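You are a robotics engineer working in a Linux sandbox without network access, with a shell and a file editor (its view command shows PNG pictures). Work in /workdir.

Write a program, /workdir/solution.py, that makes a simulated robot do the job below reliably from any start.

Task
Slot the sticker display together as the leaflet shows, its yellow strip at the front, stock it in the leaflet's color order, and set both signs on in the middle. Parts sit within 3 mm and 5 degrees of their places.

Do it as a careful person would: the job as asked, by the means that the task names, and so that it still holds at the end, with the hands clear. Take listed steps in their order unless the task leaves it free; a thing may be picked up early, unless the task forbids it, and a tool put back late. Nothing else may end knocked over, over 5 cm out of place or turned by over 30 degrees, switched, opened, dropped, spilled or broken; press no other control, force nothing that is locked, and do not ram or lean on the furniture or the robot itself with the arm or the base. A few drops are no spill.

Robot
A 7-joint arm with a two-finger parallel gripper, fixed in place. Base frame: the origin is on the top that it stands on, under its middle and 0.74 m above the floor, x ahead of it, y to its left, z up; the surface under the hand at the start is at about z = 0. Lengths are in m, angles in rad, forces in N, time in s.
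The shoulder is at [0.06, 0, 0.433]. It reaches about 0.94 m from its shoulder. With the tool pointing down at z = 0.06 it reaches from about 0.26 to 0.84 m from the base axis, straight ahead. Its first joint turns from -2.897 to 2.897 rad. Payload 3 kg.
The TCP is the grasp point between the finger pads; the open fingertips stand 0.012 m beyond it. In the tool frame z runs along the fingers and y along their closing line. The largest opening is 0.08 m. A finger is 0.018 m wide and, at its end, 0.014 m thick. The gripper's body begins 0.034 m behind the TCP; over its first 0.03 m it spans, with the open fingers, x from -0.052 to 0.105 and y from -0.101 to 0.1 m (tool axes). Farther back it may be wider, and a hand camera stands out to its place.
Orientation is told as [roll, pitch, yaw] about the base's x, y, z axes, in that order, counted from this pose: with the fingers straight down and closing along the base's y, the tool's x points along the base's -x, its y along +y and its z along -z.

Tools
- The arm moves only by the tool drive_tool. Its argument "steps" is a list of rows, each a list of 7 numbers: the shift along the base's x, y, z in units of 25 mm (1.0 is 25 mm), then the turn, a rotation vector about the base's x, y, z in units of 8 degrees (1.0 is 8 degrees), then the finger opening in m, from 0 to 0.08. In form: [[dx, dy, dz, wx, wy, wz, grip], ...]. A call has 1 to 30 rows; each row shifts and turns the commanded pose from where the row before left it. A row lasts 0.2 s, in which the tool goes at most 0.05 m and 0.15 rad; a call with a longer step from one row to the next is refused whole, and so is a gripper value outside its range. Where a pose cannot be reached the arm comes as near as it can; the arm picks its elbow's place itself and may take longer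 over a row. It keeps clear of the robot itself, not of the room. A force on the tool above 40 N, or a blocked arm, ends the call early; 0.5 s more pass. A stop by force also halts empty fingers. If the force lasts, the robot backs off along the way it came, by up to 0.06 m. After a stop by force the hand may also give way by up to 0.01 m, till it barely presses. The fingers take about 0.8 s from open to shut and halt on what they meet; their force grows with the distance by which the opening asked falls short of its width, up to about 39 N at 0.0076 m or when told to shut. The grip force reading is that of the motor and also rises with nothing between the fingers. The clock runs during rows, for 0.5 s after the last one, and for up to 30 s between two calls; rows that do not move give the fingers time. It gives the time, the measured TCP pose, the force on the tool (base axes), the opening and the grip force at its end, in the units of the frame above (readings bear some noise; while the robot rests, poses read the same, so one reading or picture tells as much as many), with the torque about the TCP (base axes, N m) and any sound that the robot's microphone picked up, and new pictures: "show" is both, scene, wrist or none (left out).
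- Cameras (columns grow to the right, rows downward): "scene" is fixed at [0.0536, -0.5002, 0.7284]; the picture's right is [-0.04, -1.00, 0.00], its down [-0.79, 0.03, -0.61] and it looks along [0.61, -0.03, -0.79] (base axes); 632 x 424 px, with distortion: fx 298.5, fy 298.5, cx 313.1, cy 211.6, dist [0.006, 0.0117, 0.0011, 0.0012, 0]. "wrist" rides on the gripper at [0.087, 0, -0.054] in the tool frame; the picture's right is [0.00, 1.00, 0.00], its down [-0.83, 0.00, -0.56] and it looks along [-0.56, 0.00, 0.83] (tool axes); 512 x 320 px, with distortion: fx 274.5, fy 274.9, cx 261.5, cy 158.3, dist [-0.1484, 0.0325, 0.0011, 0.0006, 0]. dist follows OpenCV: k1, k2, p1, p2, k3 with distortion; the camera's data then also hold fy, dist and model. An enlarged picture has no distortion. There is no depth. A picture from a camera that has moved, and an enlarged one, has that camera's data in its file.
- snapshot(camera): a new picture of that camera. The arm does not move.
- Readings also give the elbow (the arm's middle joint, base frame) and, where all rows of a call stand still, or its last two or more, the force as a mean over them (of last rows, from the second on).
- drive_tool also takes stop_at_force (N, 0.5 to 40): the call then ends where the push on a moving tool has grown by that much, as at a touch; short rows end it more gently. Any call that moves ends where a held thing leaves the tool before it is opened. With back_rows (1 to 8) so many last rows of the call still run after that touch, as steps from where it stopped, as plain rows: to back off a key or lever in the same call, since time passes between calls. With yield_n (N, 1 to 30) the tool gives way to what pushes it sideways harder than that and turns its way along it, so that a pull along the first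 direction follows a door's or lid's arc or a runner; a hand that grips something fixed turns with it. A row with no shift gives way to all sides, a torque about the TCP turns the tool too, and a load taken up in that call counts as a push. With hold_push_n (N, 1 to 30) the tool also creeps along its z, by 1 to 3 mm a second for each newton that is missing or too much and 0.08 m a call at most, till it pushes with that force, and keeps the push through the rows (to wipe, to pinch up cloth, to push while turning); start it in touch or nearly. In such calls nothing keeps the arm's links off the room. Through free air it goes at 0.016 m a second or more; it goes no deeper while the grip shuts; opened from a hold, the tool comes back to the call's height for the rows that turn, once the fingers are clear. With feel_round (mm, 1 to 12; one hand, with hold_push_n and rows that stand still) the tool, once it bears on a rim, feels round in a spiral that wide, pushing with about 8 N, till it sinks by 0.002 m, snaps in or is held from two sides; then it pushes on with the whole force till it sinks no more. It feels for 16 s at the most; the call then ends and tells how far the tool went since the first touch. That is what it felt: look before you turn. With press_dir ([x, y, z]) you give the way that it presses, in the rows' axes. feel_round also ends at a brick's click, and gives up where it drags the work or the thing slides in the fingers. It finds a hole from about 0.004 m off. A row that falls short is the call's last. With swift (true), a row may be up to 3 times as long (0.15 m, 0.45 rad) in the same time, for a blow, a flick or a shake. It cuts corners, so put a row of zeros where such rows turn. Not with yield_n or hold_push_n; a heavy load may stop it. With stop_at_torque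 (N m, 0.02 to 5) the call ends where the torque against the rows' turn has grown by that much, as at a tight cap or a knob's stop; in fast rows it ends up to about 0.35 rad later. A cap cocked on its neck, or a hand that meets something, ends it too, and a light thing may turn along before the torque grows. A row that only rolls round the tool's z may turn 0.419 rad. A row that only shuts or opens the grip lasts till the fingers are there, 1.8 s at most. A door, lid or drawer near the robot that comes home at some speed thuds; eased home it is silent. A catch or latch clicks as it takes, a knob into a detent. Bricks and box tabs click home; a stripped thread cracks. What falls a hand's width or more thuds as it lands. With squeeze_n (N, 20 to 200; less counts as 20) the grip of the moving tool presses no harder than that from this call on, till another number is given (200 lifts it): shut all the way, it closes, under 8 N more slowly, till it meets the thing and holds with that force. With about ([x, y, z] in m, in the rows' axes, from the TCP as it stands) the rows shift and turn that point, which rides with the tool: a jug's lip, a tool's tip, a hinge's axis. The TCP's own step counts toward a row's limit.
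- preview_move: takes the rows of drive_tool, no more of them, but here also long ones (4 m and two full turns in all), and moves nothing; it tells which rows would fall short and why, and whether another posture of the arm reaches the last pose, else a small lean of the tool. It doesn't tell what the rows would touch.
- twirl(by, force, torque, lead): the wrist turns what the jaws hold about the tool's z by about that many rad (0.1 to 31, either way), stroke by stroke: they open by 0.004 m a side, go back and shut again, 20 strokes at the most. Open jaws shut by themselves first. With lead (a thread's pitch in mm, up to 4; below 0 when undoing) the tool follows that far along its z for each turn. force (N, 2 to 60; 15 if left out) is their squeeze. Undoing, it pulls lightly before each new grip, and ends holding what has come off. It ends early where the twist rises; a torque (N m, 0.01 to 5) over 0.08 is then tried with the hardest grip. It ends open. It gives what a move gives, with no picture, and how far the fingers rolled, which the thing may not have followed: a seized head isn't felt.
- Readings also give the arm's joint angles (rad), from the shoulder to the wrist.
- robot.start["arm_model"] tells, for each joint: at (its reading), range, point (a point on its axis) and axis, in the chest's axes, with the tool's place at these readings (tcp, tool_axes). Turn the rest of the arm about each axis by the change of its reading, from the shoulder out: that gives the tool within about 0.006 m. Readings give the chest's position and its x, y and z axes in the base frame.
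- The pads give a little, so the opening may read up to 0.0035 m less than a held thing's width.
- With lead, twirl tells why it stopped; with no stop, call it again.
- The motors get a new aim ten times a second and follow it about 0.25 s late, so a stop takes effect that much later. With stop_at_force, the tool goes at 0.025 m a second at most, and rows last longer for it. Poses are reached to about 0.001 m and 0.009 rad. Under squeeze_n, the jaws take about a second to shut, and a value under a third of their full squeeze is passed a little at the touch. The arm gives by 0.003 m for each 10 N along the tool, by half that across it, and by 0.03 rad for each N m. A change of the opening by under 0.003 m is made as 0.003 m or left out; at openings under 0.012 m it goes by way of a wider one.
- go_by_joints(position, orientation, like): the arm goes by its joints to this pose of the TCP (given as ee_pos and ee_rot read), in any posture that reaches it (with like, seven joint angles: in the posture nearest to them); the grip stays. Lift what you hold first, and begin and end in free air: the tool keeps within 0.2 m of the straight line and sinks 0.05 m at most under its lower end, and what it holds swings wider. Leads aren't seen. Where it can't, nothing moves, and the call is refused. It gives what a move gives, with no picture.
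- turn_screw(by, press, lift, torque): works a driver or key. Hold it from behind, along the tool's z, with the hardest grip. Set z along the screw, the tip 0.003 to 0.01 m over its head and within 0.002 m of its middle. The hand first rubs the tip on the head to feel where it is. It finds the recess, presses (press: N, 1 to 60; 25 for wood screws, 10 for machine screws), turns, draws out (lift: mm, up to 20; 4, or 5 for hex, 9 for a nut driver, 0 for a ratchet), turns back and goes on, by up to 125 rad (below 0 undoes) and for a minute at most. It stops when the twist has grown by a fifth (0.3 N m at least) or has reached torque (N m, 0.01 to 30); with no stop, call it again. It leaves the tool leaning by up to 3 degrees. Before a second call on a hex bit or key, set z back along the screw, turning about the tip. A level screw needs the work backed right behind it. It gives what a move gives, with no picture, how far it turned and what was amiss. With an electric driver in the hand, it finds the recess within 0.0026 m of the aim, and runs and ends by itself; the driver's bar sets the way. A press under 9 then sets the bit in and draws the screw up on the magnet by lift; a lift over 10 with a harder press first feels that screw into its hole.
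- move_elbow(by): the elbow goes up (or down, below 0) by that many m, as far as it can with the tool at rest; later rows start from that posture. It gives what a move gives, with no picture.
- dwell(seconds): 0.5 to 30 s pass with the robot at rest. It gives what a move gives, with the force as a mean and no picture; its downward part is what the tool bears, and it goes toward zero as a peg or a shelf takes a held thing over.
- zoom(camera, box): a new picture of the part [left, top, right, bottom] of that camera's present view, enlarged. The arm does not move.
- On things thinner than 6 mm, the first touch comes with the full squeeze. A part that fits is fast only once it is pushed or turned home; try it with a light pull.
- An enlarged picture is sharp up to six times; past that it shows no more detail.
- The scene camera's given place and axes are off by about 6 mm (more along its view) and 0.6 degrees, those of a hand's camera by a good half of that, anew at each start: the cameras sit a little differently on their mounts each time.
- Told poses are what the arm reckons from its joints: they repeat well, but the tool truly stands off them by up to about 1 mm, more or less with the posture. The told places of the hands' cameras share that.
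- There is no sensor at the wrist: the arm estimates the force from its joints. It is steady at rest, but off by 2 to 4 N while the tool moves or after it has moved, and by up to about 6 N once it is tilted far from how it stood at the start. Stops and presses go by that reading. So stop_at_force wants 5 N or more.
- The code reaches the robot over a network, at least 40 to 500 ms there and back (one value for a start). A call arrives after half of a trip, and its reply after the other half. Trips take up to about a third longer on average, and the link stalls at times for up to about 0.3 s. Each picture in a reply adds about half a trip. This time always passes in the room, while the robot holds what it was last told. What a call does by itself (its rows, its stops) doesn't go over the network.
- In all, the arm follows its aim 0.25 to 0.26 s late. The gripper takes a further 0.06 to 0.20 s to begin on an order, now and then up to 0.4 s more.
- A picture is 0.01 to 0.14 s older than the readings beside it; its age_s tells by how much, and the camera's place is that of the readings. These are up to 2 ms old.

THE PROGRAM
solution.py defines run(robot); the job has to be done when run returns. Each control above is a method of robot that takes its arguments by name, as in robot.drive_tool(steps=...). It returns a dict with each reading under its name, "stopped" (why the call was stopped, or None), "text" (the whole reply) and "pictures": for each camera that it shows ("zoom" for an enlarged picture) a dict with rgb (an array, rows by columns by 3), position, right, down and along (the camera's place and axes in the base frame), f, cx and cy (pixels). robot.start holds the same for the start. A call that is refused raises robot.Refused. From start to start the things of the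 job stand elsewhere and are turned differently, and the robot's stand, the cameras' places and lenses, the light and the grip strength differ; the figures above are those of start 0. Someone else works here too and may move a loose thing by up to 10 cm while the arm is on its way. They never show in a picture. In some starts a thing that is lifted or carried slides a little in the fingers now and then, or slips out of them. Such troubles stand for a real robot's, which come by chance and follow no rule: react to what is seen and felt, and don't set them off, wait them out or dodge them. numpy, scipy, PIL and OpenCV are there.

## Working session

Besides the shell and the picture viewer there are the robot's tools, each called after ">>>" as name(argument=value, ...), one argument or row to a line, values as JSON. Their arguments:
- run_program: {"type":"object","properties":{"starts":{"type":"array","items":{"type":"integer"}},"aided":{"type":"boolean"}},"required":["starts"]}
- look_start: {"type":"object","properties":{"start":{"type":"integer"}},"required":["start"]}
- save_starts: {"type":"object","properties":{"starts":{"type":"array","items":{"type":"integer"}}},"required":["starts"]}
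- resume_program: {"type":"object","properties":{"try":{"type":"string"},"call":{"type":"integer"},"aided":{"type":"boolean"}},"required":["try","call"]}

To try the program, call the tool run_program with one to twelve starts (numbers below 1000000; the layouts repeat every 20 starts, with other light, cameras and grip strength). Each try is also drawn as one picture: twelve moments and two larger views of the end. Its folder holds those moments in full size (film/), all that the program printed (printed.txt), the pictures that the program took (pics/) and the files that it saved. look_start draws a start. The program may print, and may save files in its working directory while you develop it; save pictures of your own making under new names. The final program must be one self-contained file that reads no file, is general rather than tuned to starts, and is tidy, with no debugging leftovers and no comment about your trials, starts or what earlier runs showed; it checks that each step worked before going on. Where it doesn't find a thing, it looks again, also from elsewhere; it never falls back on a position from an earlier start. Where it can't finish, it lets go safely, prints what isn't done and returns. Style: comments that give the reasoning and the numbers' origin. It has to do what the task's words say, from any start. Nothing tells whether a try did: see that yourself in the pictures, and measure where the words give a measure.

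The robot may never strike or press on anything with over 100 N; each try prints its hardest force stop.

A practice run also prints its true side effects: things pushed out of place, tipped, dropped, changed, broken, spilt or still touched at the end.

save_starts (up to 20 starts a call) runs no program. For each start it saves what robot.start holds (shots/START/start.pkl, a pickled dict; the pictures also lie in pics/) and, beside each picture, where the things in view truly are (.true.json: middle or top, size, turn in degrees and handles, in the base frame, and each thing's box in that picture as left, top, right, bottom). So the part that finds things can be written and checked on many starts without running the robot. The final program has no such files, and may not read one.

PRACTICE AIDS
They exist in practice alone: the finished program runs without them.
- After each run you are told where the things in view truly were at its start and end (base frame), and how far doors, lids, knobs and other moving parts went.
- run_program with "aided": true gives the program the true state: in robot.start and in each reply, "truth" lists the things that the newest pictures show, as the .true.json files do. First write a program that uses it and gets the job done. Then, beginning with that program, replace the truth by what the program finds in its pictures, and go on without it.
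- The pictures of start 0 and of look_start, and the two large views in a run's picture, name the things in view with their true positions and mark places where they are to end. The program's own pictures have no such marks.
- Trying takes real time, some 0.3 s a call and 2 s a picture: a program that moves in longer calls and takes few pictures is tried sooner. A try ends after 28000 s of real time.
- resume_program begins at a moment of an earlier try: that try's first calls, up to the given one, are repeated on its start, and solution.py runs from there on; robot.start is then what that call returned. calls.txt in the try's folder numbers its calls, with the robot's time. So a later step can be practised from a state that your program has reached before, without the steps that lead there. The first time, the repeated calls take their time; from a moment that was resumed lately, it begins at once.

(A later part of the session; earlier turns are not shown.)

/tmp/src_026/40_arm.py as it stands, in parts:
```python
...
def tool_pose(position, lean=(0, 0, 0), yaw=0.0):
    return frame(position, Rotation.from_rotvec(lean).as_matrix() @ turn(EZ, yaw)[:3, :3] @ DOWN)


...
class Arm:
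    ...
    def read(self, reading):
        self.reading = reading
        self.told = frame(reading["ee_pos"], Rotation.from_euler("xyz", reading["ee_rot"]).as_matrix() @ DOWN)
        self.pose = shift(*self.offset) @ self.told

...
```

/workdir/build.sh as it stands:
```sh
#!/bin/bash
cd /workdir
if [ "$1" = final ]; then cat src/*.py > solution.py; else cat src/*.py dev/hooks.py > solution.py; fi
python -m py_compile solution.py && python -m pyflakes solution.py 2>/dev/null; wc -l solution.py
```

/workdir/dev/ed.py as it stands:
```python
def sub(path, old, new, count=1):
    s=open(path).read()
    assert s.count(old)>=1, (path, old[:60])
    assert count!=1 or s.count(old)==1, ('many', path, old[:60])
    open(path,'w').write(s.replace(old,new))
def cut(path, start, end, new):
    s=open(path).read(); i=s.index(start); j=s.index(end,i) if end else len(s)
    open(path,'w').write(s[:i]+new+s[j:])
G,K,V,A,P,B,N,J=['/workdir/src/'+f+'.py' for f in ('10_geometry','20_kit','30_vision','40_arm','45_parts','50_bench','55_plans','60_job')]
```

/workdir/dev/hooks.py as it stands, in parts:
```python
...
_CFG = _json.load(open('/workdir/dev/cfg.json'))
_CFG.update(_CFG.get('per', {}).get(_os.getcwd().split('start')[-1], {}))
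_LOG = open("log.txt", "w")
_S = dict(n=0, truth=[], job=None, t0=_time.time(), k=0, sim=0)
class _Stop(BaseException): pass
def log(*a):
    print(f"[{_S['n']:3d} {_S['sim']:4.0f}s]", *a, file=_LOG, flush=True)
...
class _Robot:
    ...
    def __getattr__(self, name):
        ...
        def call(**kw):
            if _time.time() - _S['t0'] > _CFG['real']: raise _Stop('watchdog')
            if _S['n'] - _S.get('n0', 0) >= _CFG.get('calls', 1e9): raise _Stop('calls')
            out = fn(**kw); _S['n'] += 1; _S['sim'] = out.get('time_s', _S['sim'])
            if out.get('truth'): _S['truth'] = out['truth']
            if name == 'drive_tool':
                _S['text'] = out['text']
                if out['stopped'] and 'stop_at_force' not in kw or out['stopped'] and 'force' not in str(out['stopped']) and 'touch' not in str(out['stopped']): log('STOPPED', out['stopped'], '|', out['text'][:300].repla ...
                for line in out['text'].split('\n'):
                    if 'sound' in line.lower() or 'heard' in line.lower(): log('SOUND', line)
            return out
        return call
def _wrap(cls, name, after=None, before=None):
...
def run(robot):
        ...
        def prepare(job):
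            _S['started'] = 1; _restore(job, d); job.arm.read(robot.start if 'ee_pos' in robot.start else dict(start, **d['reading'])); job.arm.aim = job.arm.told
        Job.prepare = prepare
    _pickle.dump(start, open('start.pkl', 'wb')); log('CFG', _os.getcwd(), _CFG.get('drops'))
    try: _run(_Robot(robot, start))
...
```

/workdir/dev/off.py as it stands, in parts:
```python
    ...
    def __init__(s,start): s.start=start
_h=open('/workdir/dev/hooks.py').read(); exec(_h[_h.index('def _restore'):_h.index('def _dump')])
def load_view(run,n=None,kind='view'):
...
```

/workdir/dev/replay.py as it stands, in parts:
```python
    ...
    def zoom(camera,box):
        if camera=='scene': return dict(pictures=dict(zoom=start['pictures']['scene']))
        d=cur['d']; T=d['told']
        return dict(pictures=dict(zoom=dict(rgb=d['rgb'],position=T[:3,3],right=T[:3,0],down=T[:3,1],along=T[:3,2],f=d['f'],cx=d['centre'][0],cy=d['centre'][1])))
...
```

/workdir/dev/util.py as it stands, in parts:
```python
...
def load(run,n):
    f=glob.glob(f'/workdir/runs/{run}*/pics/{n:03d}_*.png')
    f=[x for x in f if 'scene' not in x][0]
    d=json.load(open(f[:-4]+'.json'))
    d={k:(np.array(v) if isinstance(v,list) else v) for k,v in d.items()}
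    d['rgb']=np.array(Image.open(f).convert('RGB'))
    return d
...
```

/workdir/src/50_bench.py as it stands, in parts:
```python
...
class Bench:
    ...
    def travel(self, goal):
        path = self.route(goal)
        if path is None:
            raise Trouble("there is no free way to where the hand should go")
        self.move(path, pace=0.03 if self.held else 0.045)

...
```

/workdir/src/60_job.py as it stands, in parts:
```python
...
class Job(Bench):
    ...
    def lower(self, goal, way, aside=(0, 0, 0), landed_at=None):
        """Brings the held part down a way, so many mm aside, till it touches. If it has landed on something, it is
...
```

View /workdir/runs/030_start91/film.png

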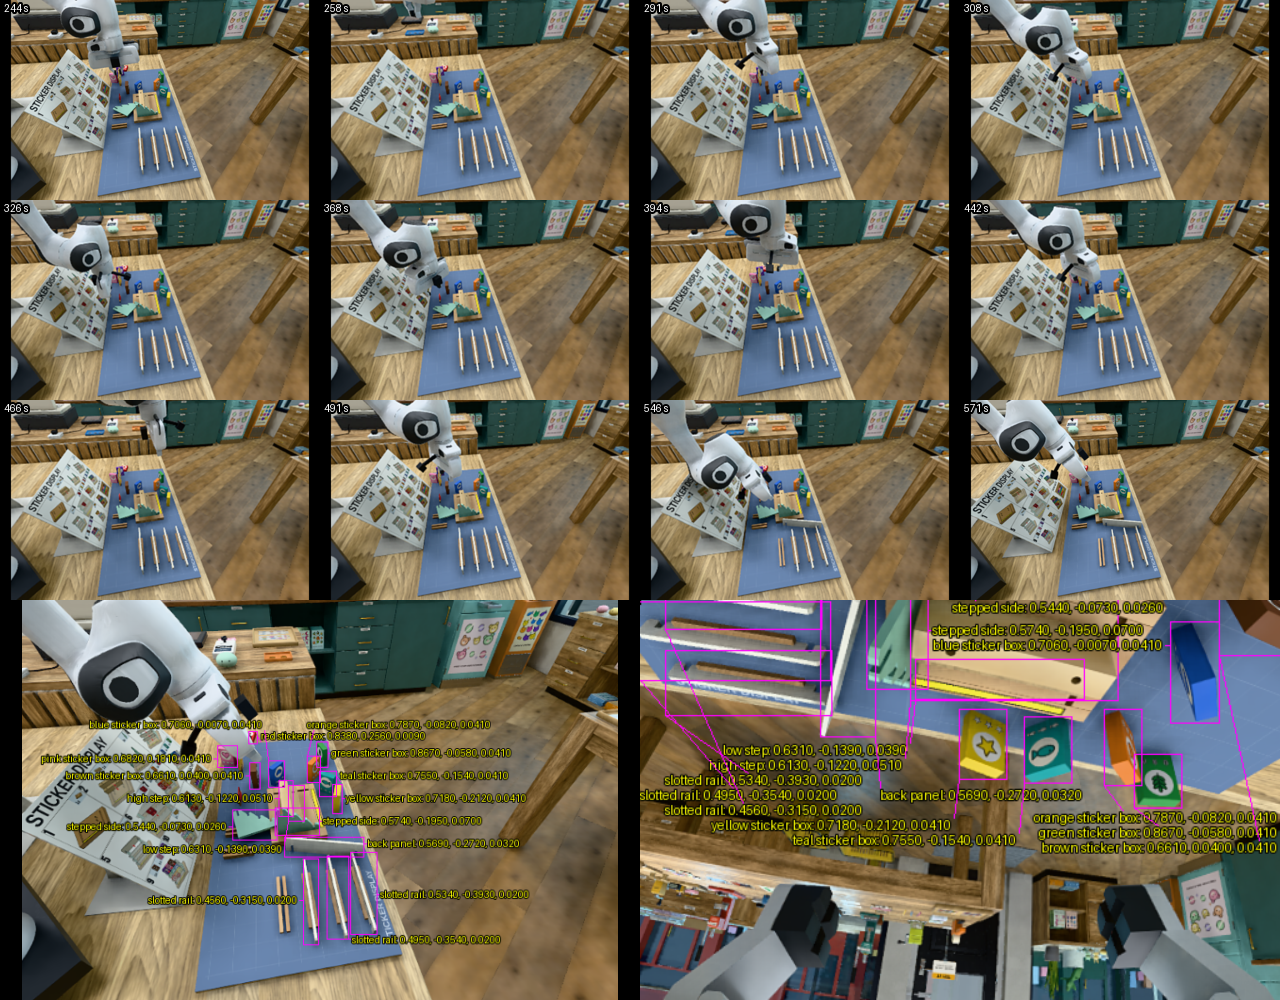

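```bash
cd /workdir && grep -l "leant" runs/*/log.txt runs/*/calls.txt runs/*/printed.txt 2>/dev/null; for r in 018_start45 018_start54 019_start67 019_start71 023_start71 023_start73; do echo "== $r"; grep -B3 -A1 "was blocked" runs/$r/log.txt | cut -c1-330 | head -6; done
```

```text
runs/030_start91/log.txt
== 018_start45
[ 46  108s]   lower h=-0.0 off (0.1 -0.0) F (-0 2 2) 
[ 49  112s]   inspect low step ok 1 merit 1.44 0.1 mm 0.4 deg (0.1 0.0 0.0)  TRUE-est (-1 0 -0) tilt 0/0 yaw 0
[ 49  112s] HIGH STEP real 392 cpu 27
[ 53  120s] STOPPED stopped in row 4: the arm was blocked; the commanded pose is now the measured one | time_s: 120.0 ee_pos: [0.2418, -0.0696, 0.0591] ee_rot: [0.002, 0.351, 0.782] contact_force: [-0.9, 1.2, 2.0] torque: [-0.04, -0.08, 0.21] finger_gap: 0.0365 grasp_force: 0.0 joint angles: [0.291, 0.614, -0.103, 2.978, 0.712, 
[ 53  120s] TROUBLE in move : the arm was stopped on its way (stopped in row 4: the arm was blocked; the commanded pose is now the measured one)
[ 53  120s]   RECOVER None
== 018_start54
[ 36   92s]   lower h=0.4 off (0.6 0.3) F (-0 -0 0) 
[ 39   95s]   inspect low step ok 1 merit 1.50 0.3 mm 0.2 deg (0.2 0.2 0.1)  TRUE-est (1 1 0) tilt 0/0 yaw 0
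[ 39   95s] HIGH STEP real 290 cpu 25
[ 43  104s] STOPPED stopped in row 4: the arm was blocked; the commanded pose is now the measured one | time_s: 103.6 ee_pos: [0.2033, -0.0705, 0.0596] ee_rot: [0.004, 0.526, 0.0] contact_force: [2.1, -0.8, 1.3] torque: [0.1, 0.43, -0.13] finger_gap: 0.0333 grasp_force: 0.1 joint angles: [0.305, 0.564, -0.29, 2.927, 0.696, 0.26,
[ 43  104s] TROUBLE in move : the arm was stopped on its way (stopped in row 4: the arm was blocked; the commanded pose is now the measured one)
[ 43  104s]   RECOVER None
== 019_start67
[ 40   94s]   inspect low step ok 1 merit 1.46 0.1 mm 0.3 deg (-0.0 -0.0 0.1)  TRUE-est (-0 0 -0) tilt 0/0 yaw -0
[ 40   94s] HIGH STEP real 347 cpu 24
[ 44  101s]   last look 1.89 (0.1 -0.5 0.1)(0.0 0.1 0.0)  TRUE-est (-0 0 -0) tilt 0/0 yaw 0
[ 45  103s] STOPPED stopped in row 6: the arm was blocked; the commanded pose is now the measured one | time_s: 103.4 ee_pos: [0.2405, -0.0711, 0.0575] ee_rot: [0.002, 0.351, 0.789] contact_force: [-0.3, -1.9, -0.4] torque: [0.3, -0.17, 0.0] finger_gap: 0.0404 grasp_force: 0.1 joint angles: [0.248, 0.63, -0.051, 2.962, 0.812, -0
[ 48  106s]   held merit 1.74 (-0.2 -0.0 -0.2)(0.0 0.3 -0.0) gap 23.6  TRUE-est (-1 0 -0) tilt 14/14 yaw -0
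== 019_start71
[252  408s]   parked at (-108 -113 -10) up [-0.  1. -0.]
[252  408s] RED BOX real 1963 cpu 51
[257  424s]   last look 1.70 (-0.2 -0.6 0.1)(-0.0 0.1 0.0)  TRUE-est (0 1 1) tilt 90/90 yaw -0
[258  426s] STOPPED stopped in row 6: the arm was blocked; the commanded pose is now the measured one | time_s: 426.0 ee_pos: [0.5708, -0.2932, 0.0315] ee_rot: [0.0, 0.794, -3.067] contact_force: [0.8, 2.5, 2.5] torque: [-0.13, -0.11, -0.19] finger_gap: 0.0518 grasp_force: 0.1 joint angles: [-1.15, 1.178, 0.358, 2.004, -0.813, -
[258  426s] TROUBLE in move : the arm fell 4 mm and 0 degrees short (stopped in row 6: the arm was blocked; the commanded pose is now the measured one)
[258  426s]   RECOVER None
== 023_start71
[321  700s]   held merit 1.64 (1.1 0.2 0.4)(-0.1 -0.3 0.0) gap 45.4  TRUE-est (-1 3 0) tilt 1/0 yaw 0
[321  700s]   took green box (0 0 60) w 46 open 64 gap 45.4 lean 15 roll 0 price 3.88 r 0.87  TRUE-est (-0 1 0) tilt 0/0 yaw 1
[323  705s]   held merit 1.59 (0.1 0.0 -0.1)(-0.1 -0.1 0.0) gap 45.4  TRUE-est (-2 2 -0) tilt 1/0 yaw -0
[324  706s] STOPPED stopped in row 3: the arm was blocked; the commanded pose is now the measured one | time_s: 706.2 ee_pos: [0.6277, 0.0844, 0.0915] ee_rot: [0.002, -0.266, 0.002] contact_force: [-0.8, 0.0, 0.5] torque: [-0.06, -0.22, 0.3] finger_gap: 0.0454 grasp_force: 18.7 joint angles: [0.211, 0.696, -0.068, 2.21, -0.084, 
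[324  706s]   lower h=22.8 off (-0.2 -1.2) F (-1 1 0)  
== 023_start73
[365  840s]   held merit 1.53 (0.4 -0.0 -0.4)(0.0 0.2 -0.0) gap 44.9  TRUE-est (1 1 2) tilt 90/90 yaw 1
[365  840s]   took purple box (0 10 60) w 46 open 64 gap 44.9 lean 45 roll 0 price 5.72 r 0.68  TRUE-est (-0 0 1) tilt 90/90 yaw 0
[367  846s]   held merit 1.57 (-0.2 0.2 0.0)(-0.1 -0.0 0.1) gap 44.9  TRUE-est (0 2 -0) tilt 1/0 yaw -0
[368  851s] STOPPED stopped in row 15: the arm was blocked (forearm on something outside); the commanded pose is now the measured one | time_s: 850.7 ee_pos: [0.7086, 0.0191, 0.0689] ee_rot: [0.009, -0.787, -0.531] contact_force: [0.7, -1.3, 1.4] torque: [0.02, 0.11, -0.05] finger_gap: 0.0449 grasp_force: 22.6 joint angles: [0.8
[368  851s]   lower h=0.5 off (0.0 -0.3) F (-0 -1 1)  
```

```bash
cd /workdir && cat > /tmp/e.py <<'E'
exec(open('/workdir/dev/ed.py').read())
H='/workdir/dev/hooks.py'
sub(H,"""                for line in out['text'].split('\\n'):
                    if 'sound' in line.lower() or 'heard' in line.lower(): log('SOUND', line)
""","""            for line in out.get('text', '').split('\\n'):
                if 'sound' in line.lower() or 'heard' in line.lower(): log('SOUND', line)
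                if 'leant' in line or 'struck' in line or 'outside' in line: log('LEANT', line, out.get('joint angles'))
            if 'joint angles' in out: print(_S['n'], *out['joint angles'], file=_JOINTS, flush=True)
""")
sub(H,'_LOG = open("log.txt", "w")\n','_LOG = open("log.txt", "w"); _JOINTS = open("joints.txt", "w")\n')
sub(H,"job.arm.aim = job.arm.told\n","job.arm.aim = job.arm.told\n            if _CFG.get('exp'): exec(open(_CFG['exp']).read(), dict(globals(), job=job)); raise _Stop('exp')\n")
E
python3 /tmp/e.py; cat > /tmp/exp.py <<'E'
for k,(pos,lean,yaw) in enumerate((((0.62,-0.25,0.16),(0,0,0),0),((0.5,-0.45,0.16),(0,0,0),0),((0.42,-0.62,0.16),(0,0,0),0),((0.75,-0.1,0.17),(0,-0.5,0),0),((0.6,-0.4,0.17),(0.5,0,0),0),((0.6,-0.4,0.17),(-0.5,0,0),0))):
    try: job.travel(tool_pose(pos,lean,yaw))
    except Trouble as e: log(e); continue
    out=job.robot.zoom(camera='scene',box=[0,0,632,424])
    _pickle.dump((out['pictures']['zoom'],job.arm.reading['joint angles']),open(f'arm{k}.pkl','wb'))
E
cat > dev/cfg.json <<'E'
{"real": 600, "scene": 0, "resume": [["/workdir/runs/026_start91",94]], "exp": "/tmp/exp.py"}
E
./build.sh; python3 -c "
import pickle,numpy as np; np.set_printoptions(precision=3,suppress=True); s=pickle.load(open('/workdir/runs/030_start91/start.pkl','rb')); m=s['arm_model']
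P=np.array(m['point']);A=np.array(m['axis']);print(np.c_[P,A]);print(m['tcp'],m['tool_axes'][2]);print(np.linalg.norm(np.diff(P,axis=0),axis=1))"
```

```text
2502 solution.py
[[ 0.06   0.     0.     0.     0.     1.   ]
 [ 0.06   0.     0.    -0.07   0.998  0.   ]
 [ 0.012 -0.003  0.312 -0.152 -0.011  0.988]
 [ 0.093  0.006  0.325 -0.108  0.994 -0.006]
 [ 0.395  0.037  0.076  0.621  0.063 -0.781]
 [ 0.395  0.037  0.076 -0.101  0.995 -0.   ]
 [ 0.483  0.046 -0.03   0.001 -0.    -1.   ]]
[0.4831, 0.0459, -0.1305] [0.0008, -0.0003, -1.0]
[0.    0.316 0.082 0.393 0.    0.138]
```

>>> resume_program(
  try="026_start91",
  call=94,
)

```text
start 91: the program ran to its end; ended at 271 s after 12 calls; force stops 0; side effects: none; picture: runs/031_start91/film.png
truly, at the start (base frame, m): low step middle [0.375, -0.233, 0.021], turned 45.0 degrees; high step middle [0.332, -0.191, 0.033], turned 45.0 degrees; stepped side middle [0.451, -0.112, 0.06], turned 45.0 degrees; stepped side middle [0.497, -0.066, 0.06], turned 45.0 degrees; slotted rail middle [0.534, -0.393, 0.02], turned 45.0 degrees; slotted rail middle [0.495, -0.354, 0.02], turned 45.0 degrees; slotted rail middle [0.456, -0.315, 0.02], turned 45.0 degrees; back panel middle [0.417, -0.276, 0.032], turned 45.0 degrees; red sticker box middle [0.838, 0.256, 0.009], turned -56.0 degrees; orange sticker box middle [0.787, -0.081, 0.041], turned 7.0 degrees; yellow sticker box middle [0.718, -0.211, 0.041], turned 28.0 degrees; green sticker box middle [0.867, -0.058, 0.041], turned 61.0 degrees; teal sticker box middle [0.755, -0.154, 0.041], turned -84.0 degrees; blue sticker box middle [0.706, -0.006, 0.041], turned -178.0 degrees; purple sticker box middle [0.763, 0.21, 0.041], turned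 143.0 degrees; pink sticker box middle [0.682, 0.182, 0.041], turned 113.0 degrees
truly, at the end (base frame, m): low step middle [0.628, -0.133, 0.039], turned 45.0 degrees; high step middle [0.611, -0.115, 0.051], turned 45.0 degrees; stepped side middle [0.569, -0.188, 0.07], turned 45.0 degrees; stepped side middle [0.557, -0.052, 0.027], turned -45.0 degrees; slotted rail middle [0.534, -0.393, 0.02], turned 45.0 degrees; slotted rail middle [0.495, -0.354, 0.02], turned 45.0 degrees; slotted rail middle [0.456, -0.315, 0.02], turned 45.0 degrees; back panel middle [0.417, -0.276, 0.032], turned 45.0 degrees; red sticker box middle [0.838, 0.256, 0.009], turned -56.0 degrees; orange sticker box middle [0.787, -0.081, 0.041], turned 7.0 degrees; yellow sticker box middle [0.718, -0.211, 0.041], turned 28.0 degrees; teal sticker box middle [0.755, -0.154, 0.041], turned -84.0 degrees; blue sticker box middle [0.706, -0.006, 0.041], turned -178.0 degrees; purple sticker box middle [0.763, 0.21, 0.041], turned 143.0 degrees; pink sticker box middle [0.682, 0.182, 0.041], turned 113.0 degrees; brown sticker box middle [0.661, 0.04, 0.041], turned 44.0 degrees
```

```bash
cd /workdir && ls && wc -l src/* && cat dev/cfg.json && ls runs | tail -8 && ls runs/031_start91 && cat /tmp/exp.py
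```

```text
__pycache__
build.sh
dev
pics
runs
shots
solution.py
src
start0
v
   260 src/10_geometry.py
   110 src/20_kit.py
   398 src/30_vision.py
   218 src/40_arm.py
   294 src/45_parts.py
   458 src/50_bench.py
   124 src/55_plans.py
   474 src/60_job.py
  2336 total
{"real": 600, "scene": 0, "resume": [["/workdir/runs/026_start91",94]], "exp": "/tmp/exp.py"}
026_start96
026_start97
026_start99
027_start97
028_start94
029_start91
030_start91
031_start91
arm0.pkl
arm1.pkl
arm2.pkl
arm3.pkl
arm4.pkl
arm5.pkl
calls.txt
film
film.png
joints.txt
log.txt
pics
printed.txt
solution.py
start.pkl
for k,(pos,lean,yaw) in enumerate((((0.62,-0.25,0.16),(0,0,0),0),((0.5,-0.45,0.16),(0,0,0),0),((0.42,-0.62,0.16),(0,0,0),0),((0.75,-0.1,0.17),(0,-0.5,0),0),((0.6,-0.4,0.17),(0.5,0,0),0),((0.6,-0.4,0.17),(-0.5,0,0),0))):
    try: job.travel(tool_pose(pos,lean,yaw))
    except Trouble as e: log(e); continue
    out=job.robot.zoom(camera='scene',box=[0,0,632,424])
    _pickle.dump((out['pictures']['zoom'],job.arm.reading['joint angles']),open(f'arm{k}.pkl','wb'))
```

```bash
cd /workdir && cat src/40_arm.py
```

```text
# ----------------------------------------------------------------------------
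# The arm
# ----------------------------------------------------------------------------

DOWN = np.diag([-1.0, 1.0, -1.0])     # the tool's axes where ee_rot reads zero
ROW_SHIFT, ROW_TURN = 0.025, 8 * DEG  # the units of a row of drive_tool
TIP = 0.012                           # the fingertips stand this far beyond the TCP
OPEN = 0.08


class Trouble(Exception):
    """A step did not work; the message says what was seen or felt."""


@functools.lru_cache
def hand_blocks(gap):
    """The hand as blocks (low and high corner, tool frame), measured in side views of it."""
    inner = gap / 2 / MM
    finger = [((-9, inner, -6), (9, inner + 14.5, 12)),         # pad and tip
              ((-10, inner + 6, -11), (10, inner + 18.5, -6)),  # the slant above it
              ((-10, inner + 8, -16), (10, inner + 22.5, -11)),
              ((-11, inner + 8, -34), (11, inner + 26.5, -16))]
    blocks = finger + [((x0, -y1, z0), (x1, -y0, z1)) for (x0, y0, z0), (x1, y1, z1) in finger]
    blocks += [((-24, -102, -60), (24, 102, -34)),              # body
               ((-33, -104, -130), (33, 104, -60)),
               ((-53, -45, -93), (-26, 45, -55)),               # housing behind it
               ((69, -14, -91), (106, 14, -54)),                # camera
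               ((30, -7, -106), (80, 7, -70)),                  # its stalk
               ((-60, -60, -280), (60, 60, -105))]              # wrist
    return np.array(blocks, float) * MM


def lowest(tools, blocks):
    """The height of each block's lowest corner, for one tool pose or many."""
    up = tools[..., None, 2, :3]
    return tools[..., None, 2, 3] + np.minimum(up * blocks[:, 0], up * blocks[:, 1]).sum(-1)


@functools.cache
def fingers_shape(gap):
    """The fingers (gap in mm) and the body as the hand camera sees them: they hide things, and the
    rim of each black pad is a landmark on the tool."""
    shape = Shape("white", 1000.0)
    for low, high in hand_blocks(gap * MM)[:9] / MM:
        shape.solid(corners_of(low - [1, 0.4, 0], high + [0, 0.4, 0]))
    shape.edge_step = 0.2
    for out in (EY, -EY):
        corner = 9 * EX + (gap / 2 + 9.4) * out + 9.4 * EZ
        shape.edge(corner - EZ, corner - 14 * EZ, EX, EX, bright=out)
        shape.edge(corner - out, corner - 9 * out, EX, EX, bright=EZ)
    return shape


def lean_of(T):
    return np.arccos(np.clip(-T[..., 2, 2], -1, 1))


def yaw_of(T):
    """What is left of a tool pose without its lean: a turn about the vertical."""
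    return np.arctan2(-T[..., 1, 0] - T[..., 0, 1], T[..., 1, 1] - T[..., 0, 0])


def tool_pose(position, lean=(0, 0, 0), yaw=0.0):
    return frame(position, Rotation.from_rotvec(lean).as_matrix() @ turn(EZ, yaw)[:3, :3] @ DOWN)


class Kinematics:
    """The chain that robot.start describes. It only sorts out poses that the arm can't take."""

    def __init__(self, start):
        model, chest = start["arm_model"], np.array(start["chest position"])
        self.at = np.array(model["at"])
        self.low, self.high = np.array(model["range"]).T
        self.middle = (self.low + self.high) / 2
        self.points = np.array(model["point"]) + chest
        self.axes = unit(model["axis"])
        self.tool = frame(model["tcp"] + chest, Rotation.from_matrix(np.transpose(model["tool_axes"])).as_matrix())
        self.shoulder = self.points[1]
        wrist = apply(inverse(self.tool), self.points[5])
        self.wrist_back, self.wrist_aside = -wrist[2], np.linalg.norm(wrist[:2])
        folded = self.at + (np.arange(7) == 3) * (self.high[3] - 0.1 - self.at[3])
        self.nearest = np.linalg.norm(self.forward(folded[None])[1][0, 5] - self.shoulder)

    def forward(self, joints):
        """Tool poses, and each joint's point and axis, for rows of joint angles."""
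        R, t = np.tile(np.eye(3), (len(joints), 1, 1)), np.zeros((len(joints), 3))
        points, axes = [], []
        for i, (point, axis) in enumerate(zip(self.points, self.axes)):
            points.append(R @ point + t)
            axes.append(R @ axis)
            R = R @ Rotation.from_rotvec(np.outer(joints[:, i] - self.at[i], axis)).as_matrix()
            t = points[-1] - R @ point
        tools = np.tile(np.eye(4), (len(joints), 1, 1))
        tools[:, :3, :3], tools[:, :3, 3] = R @ self.tool[:3, :3], R @ self.tool[:3, 3] + t
        return tools, np.stack(points, 1), np.stack(axes, 1)

    def wrist_turn(self, T):
        """The last joint's angle for this pose, roughly; it has no wrap inside its range."""
        angle = np.arctan2(T[..., 1, 3] - self.shoulder[1], T[..., 0, 3] - self.shoulder[0]) - yaw_of(T)
        return self.middle[6] + (angle - self.middle[6] + np.pi) % (2 * np.pi) - np.pi

    def solve(self, poses, spare=0.06):
        """Joint angles with the elbow up, and whether each pose is reached, spare rad off the stops."""
        poses = np.array(poses)
        joints = np.array([[heading(T[:3, 3] - self.shoulder), 0.5, 0, 1.9, 0, 0.7, self.wrist_turn(T)]
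                           for T in poses])
        low, high = self.low + spare, self.high - spare
        low[3] = 0.5    # the arm is straight at 0.47: beyond that the elbow would snap through
        for k in range(40):
            tools, points, axes = self.forward(joints)
            spin = Rotation.from_matrix(poses[:, :3, :3] @ tools[:, :3, :3].transpose(0, 2, 1)).as_rotvec()
            error = np.c_[poses[:, :3, 3] - tools[:, :3, 3], 0.2 * spin]
            reached = np.linalg.norm(error, axis=1) < 0.001
            if reached.all():
                break
            J = np.concatenate([np.cross(axes, tools[:, None, :3, 3] - points), 0.2 * axes], 2)
            ease = np.where((joints <= low) | (joints >= high), 0.2, 1.0) * [1, 1, 0.3, 1, 0.6, 1, 1]
            J = J * ease[:, :, None]
            damped = J.transpose(0, 2, 1) @ J + (2e-3 if k < 8 else 5e-5) * np.eye(6)
            step = ease * (J @ np.linalg.solve(damped, error[:, :, None]))[:, :, 0]
            step *= np.minimum(1, 0.4 / np.maximum(abs(step).max(1, keepdims=True), 1e-9))
            joints = np.clip(joints + step, low, high)
        return joints, reached

    def eased(self, T, most=45 * DEG):
        """Near its own base the arm can't fold enough for an upright hand: this leans it outward as far as needed."""
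        out = unit((T[:3, 3] - self.shoulder) * [1, 1, 0])
        for lean in np.arange(0, np.clip(most, 0.01, 45 * DEG), 1.5 * DEG):
            axes = turn(np.cross(EZ, out), lean)[:3, :3] @ T[:3, :3]
            wrist = T[:3, 3] - self.wrist_back * axes[:, 2] - self.wrist_aside * unit(out - (out @ axes[:, 2]) * axes[:, 2])
            if np.linalg.norm(wrist - self.shoulder) > self.nearest:
                break
        return frame(T[:3, 3], axes)

    def swing(self, A, B, step=0.03):
        """Poses on the way from A to B, turning the way that keeps the last joint in its range."""
        ends = [np.r_[T[:3, 3], unit(np.cross(-EZ, T[:3, 2])) * lean_of(T), self.wrist_turn(T)] for T in (A, B)]
        change = ends[1] - ends[0]
        count = 1 + int(max(np.linalg.norm(change[:3]), 0.25 * np.linalg.norm(change[3:])) / step)
        return [tool_pose(e[:3], e[3:6], heading(e[:3] - self.shoulder) - e[6])
                for e in np.linspace(*ends, count + 1)[1:]]


class Arm:
    """Moves in the base frame, on top of drive_tool's relative rows."""

    def __init__(self, robot):
        self.robot = robot
        self.chain = Kinematics(robot.start)
        self.grip = OPEN
        self.offset = np.zeros(3)     # from the readings to where the pictures put the hand
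        self.read(robot.start)
        # Rows add to the commanded pose, which no reading tells. The hand stands up to 0.5 mm off it, anew
        # after each move, so rows reckoned from the readings would add that error to the next one.
        self.aim = self.told

    def read(self, reading):
        self.reading = reading
        self.told = frame(reading["ee_pos"], Rotation.from_euler("xyz", reading["ee_rot"]).as_matrix() @ DOWN)
        self.pose = shift(*self.offset) @ self.told

    @property
    def gap(self):
        return self.reading["finger_gap"]

    @property
    def commanded(self):
        return shift(*self.offset) @ self.aim

    def drive(self, ends, **options):
        """One call, with a row for each of these poses (as the readings would tell them)."""
        legs = list(itertools.pairwise([self.aim, *ends]))
        rows = [[*(B[:3, 3] - A[:3, 3]) / ROW_SHIFT, *Rotation.from_matrix(B[:3, :3] @ A[:3, :3].T).as_rotvec() / ROW_TURN,
                 self.grip] for A, B in legs]
        self.read(self.robot.drive_tool(steps=np.array(rows).tolist(), **options))
        stopped = self.reading["stopped"]
        if not stopped:
            self.aim = ends[-1]
        elif "row's line" in stopped:
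            spots = [between(A, B, share) for A, B in legs for share in np.linspace(0, 1, 6)]
            self.aim = min(spots, key=lambda T: np.linalg.norm((T - self.told)[:3, 3]))
        else:
            self.aim = self.told
        return stopped

    def follow(self, path, pace=0.045, spin=0.14, **options):
        """Goes through these poses at so many m and rad a row, at most. Returns why it stopped, or None."""
        ends, feeling = [self.aim], "stop_at_force" in options
        path = shift(*-self.offset) @ np.array(path)
        for T, following in itertools.zip_longest(path, path[1:]):
            last = ends[-1]
            need = (np.array(apart(last, T)) / [pace, spin]).max()
            # In free air, a corner gets a row's end but a gentle bend needn't.
            if feeling or following is None or need > 0.5 or (
                    need > 0.02 and unit((T - last)[:3, 3]) @ unit((following - T)[:3, 3]) < 0.95):
                ends += [between(last, T, share) for share in np.linspace(0, 1, 2 + int(need))[1:]]
        for first in range(1, len(ends), 30):
            if self.drive(ends[first:first + 30], **options):
                return self.reading["stopped"]
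        if not feeling:     # the readings slowly correct the aim; twice their scatter off, they overrule it
            off = (np.array(apart(self.aim, self.told)) / [0.0008, 0.007]).max()
            self.aim = between(self.aim, self.told, max(0.2, 1 - 1 / max(off, 1)))
        return None

    def set_grip(self, opening, **options):
        self.grip = float(np.clip(opening, 0, OPEN))
        self.drive([self.aim], **options)

    def unwind(self):
        """Takes the plainest posture for the present pose: the elbow straight over the line to the hand."""
        with contextlib.suppress(self.robot.Refused):
            self.read(self.robot.go_by_joints(position=self.reading["ee_pos"], orientation=self.reading["ee_rot"],
                                              like=[0, 0, 0, 2.0, 0, 0.8, 0]))
            self.aim = self.told
```

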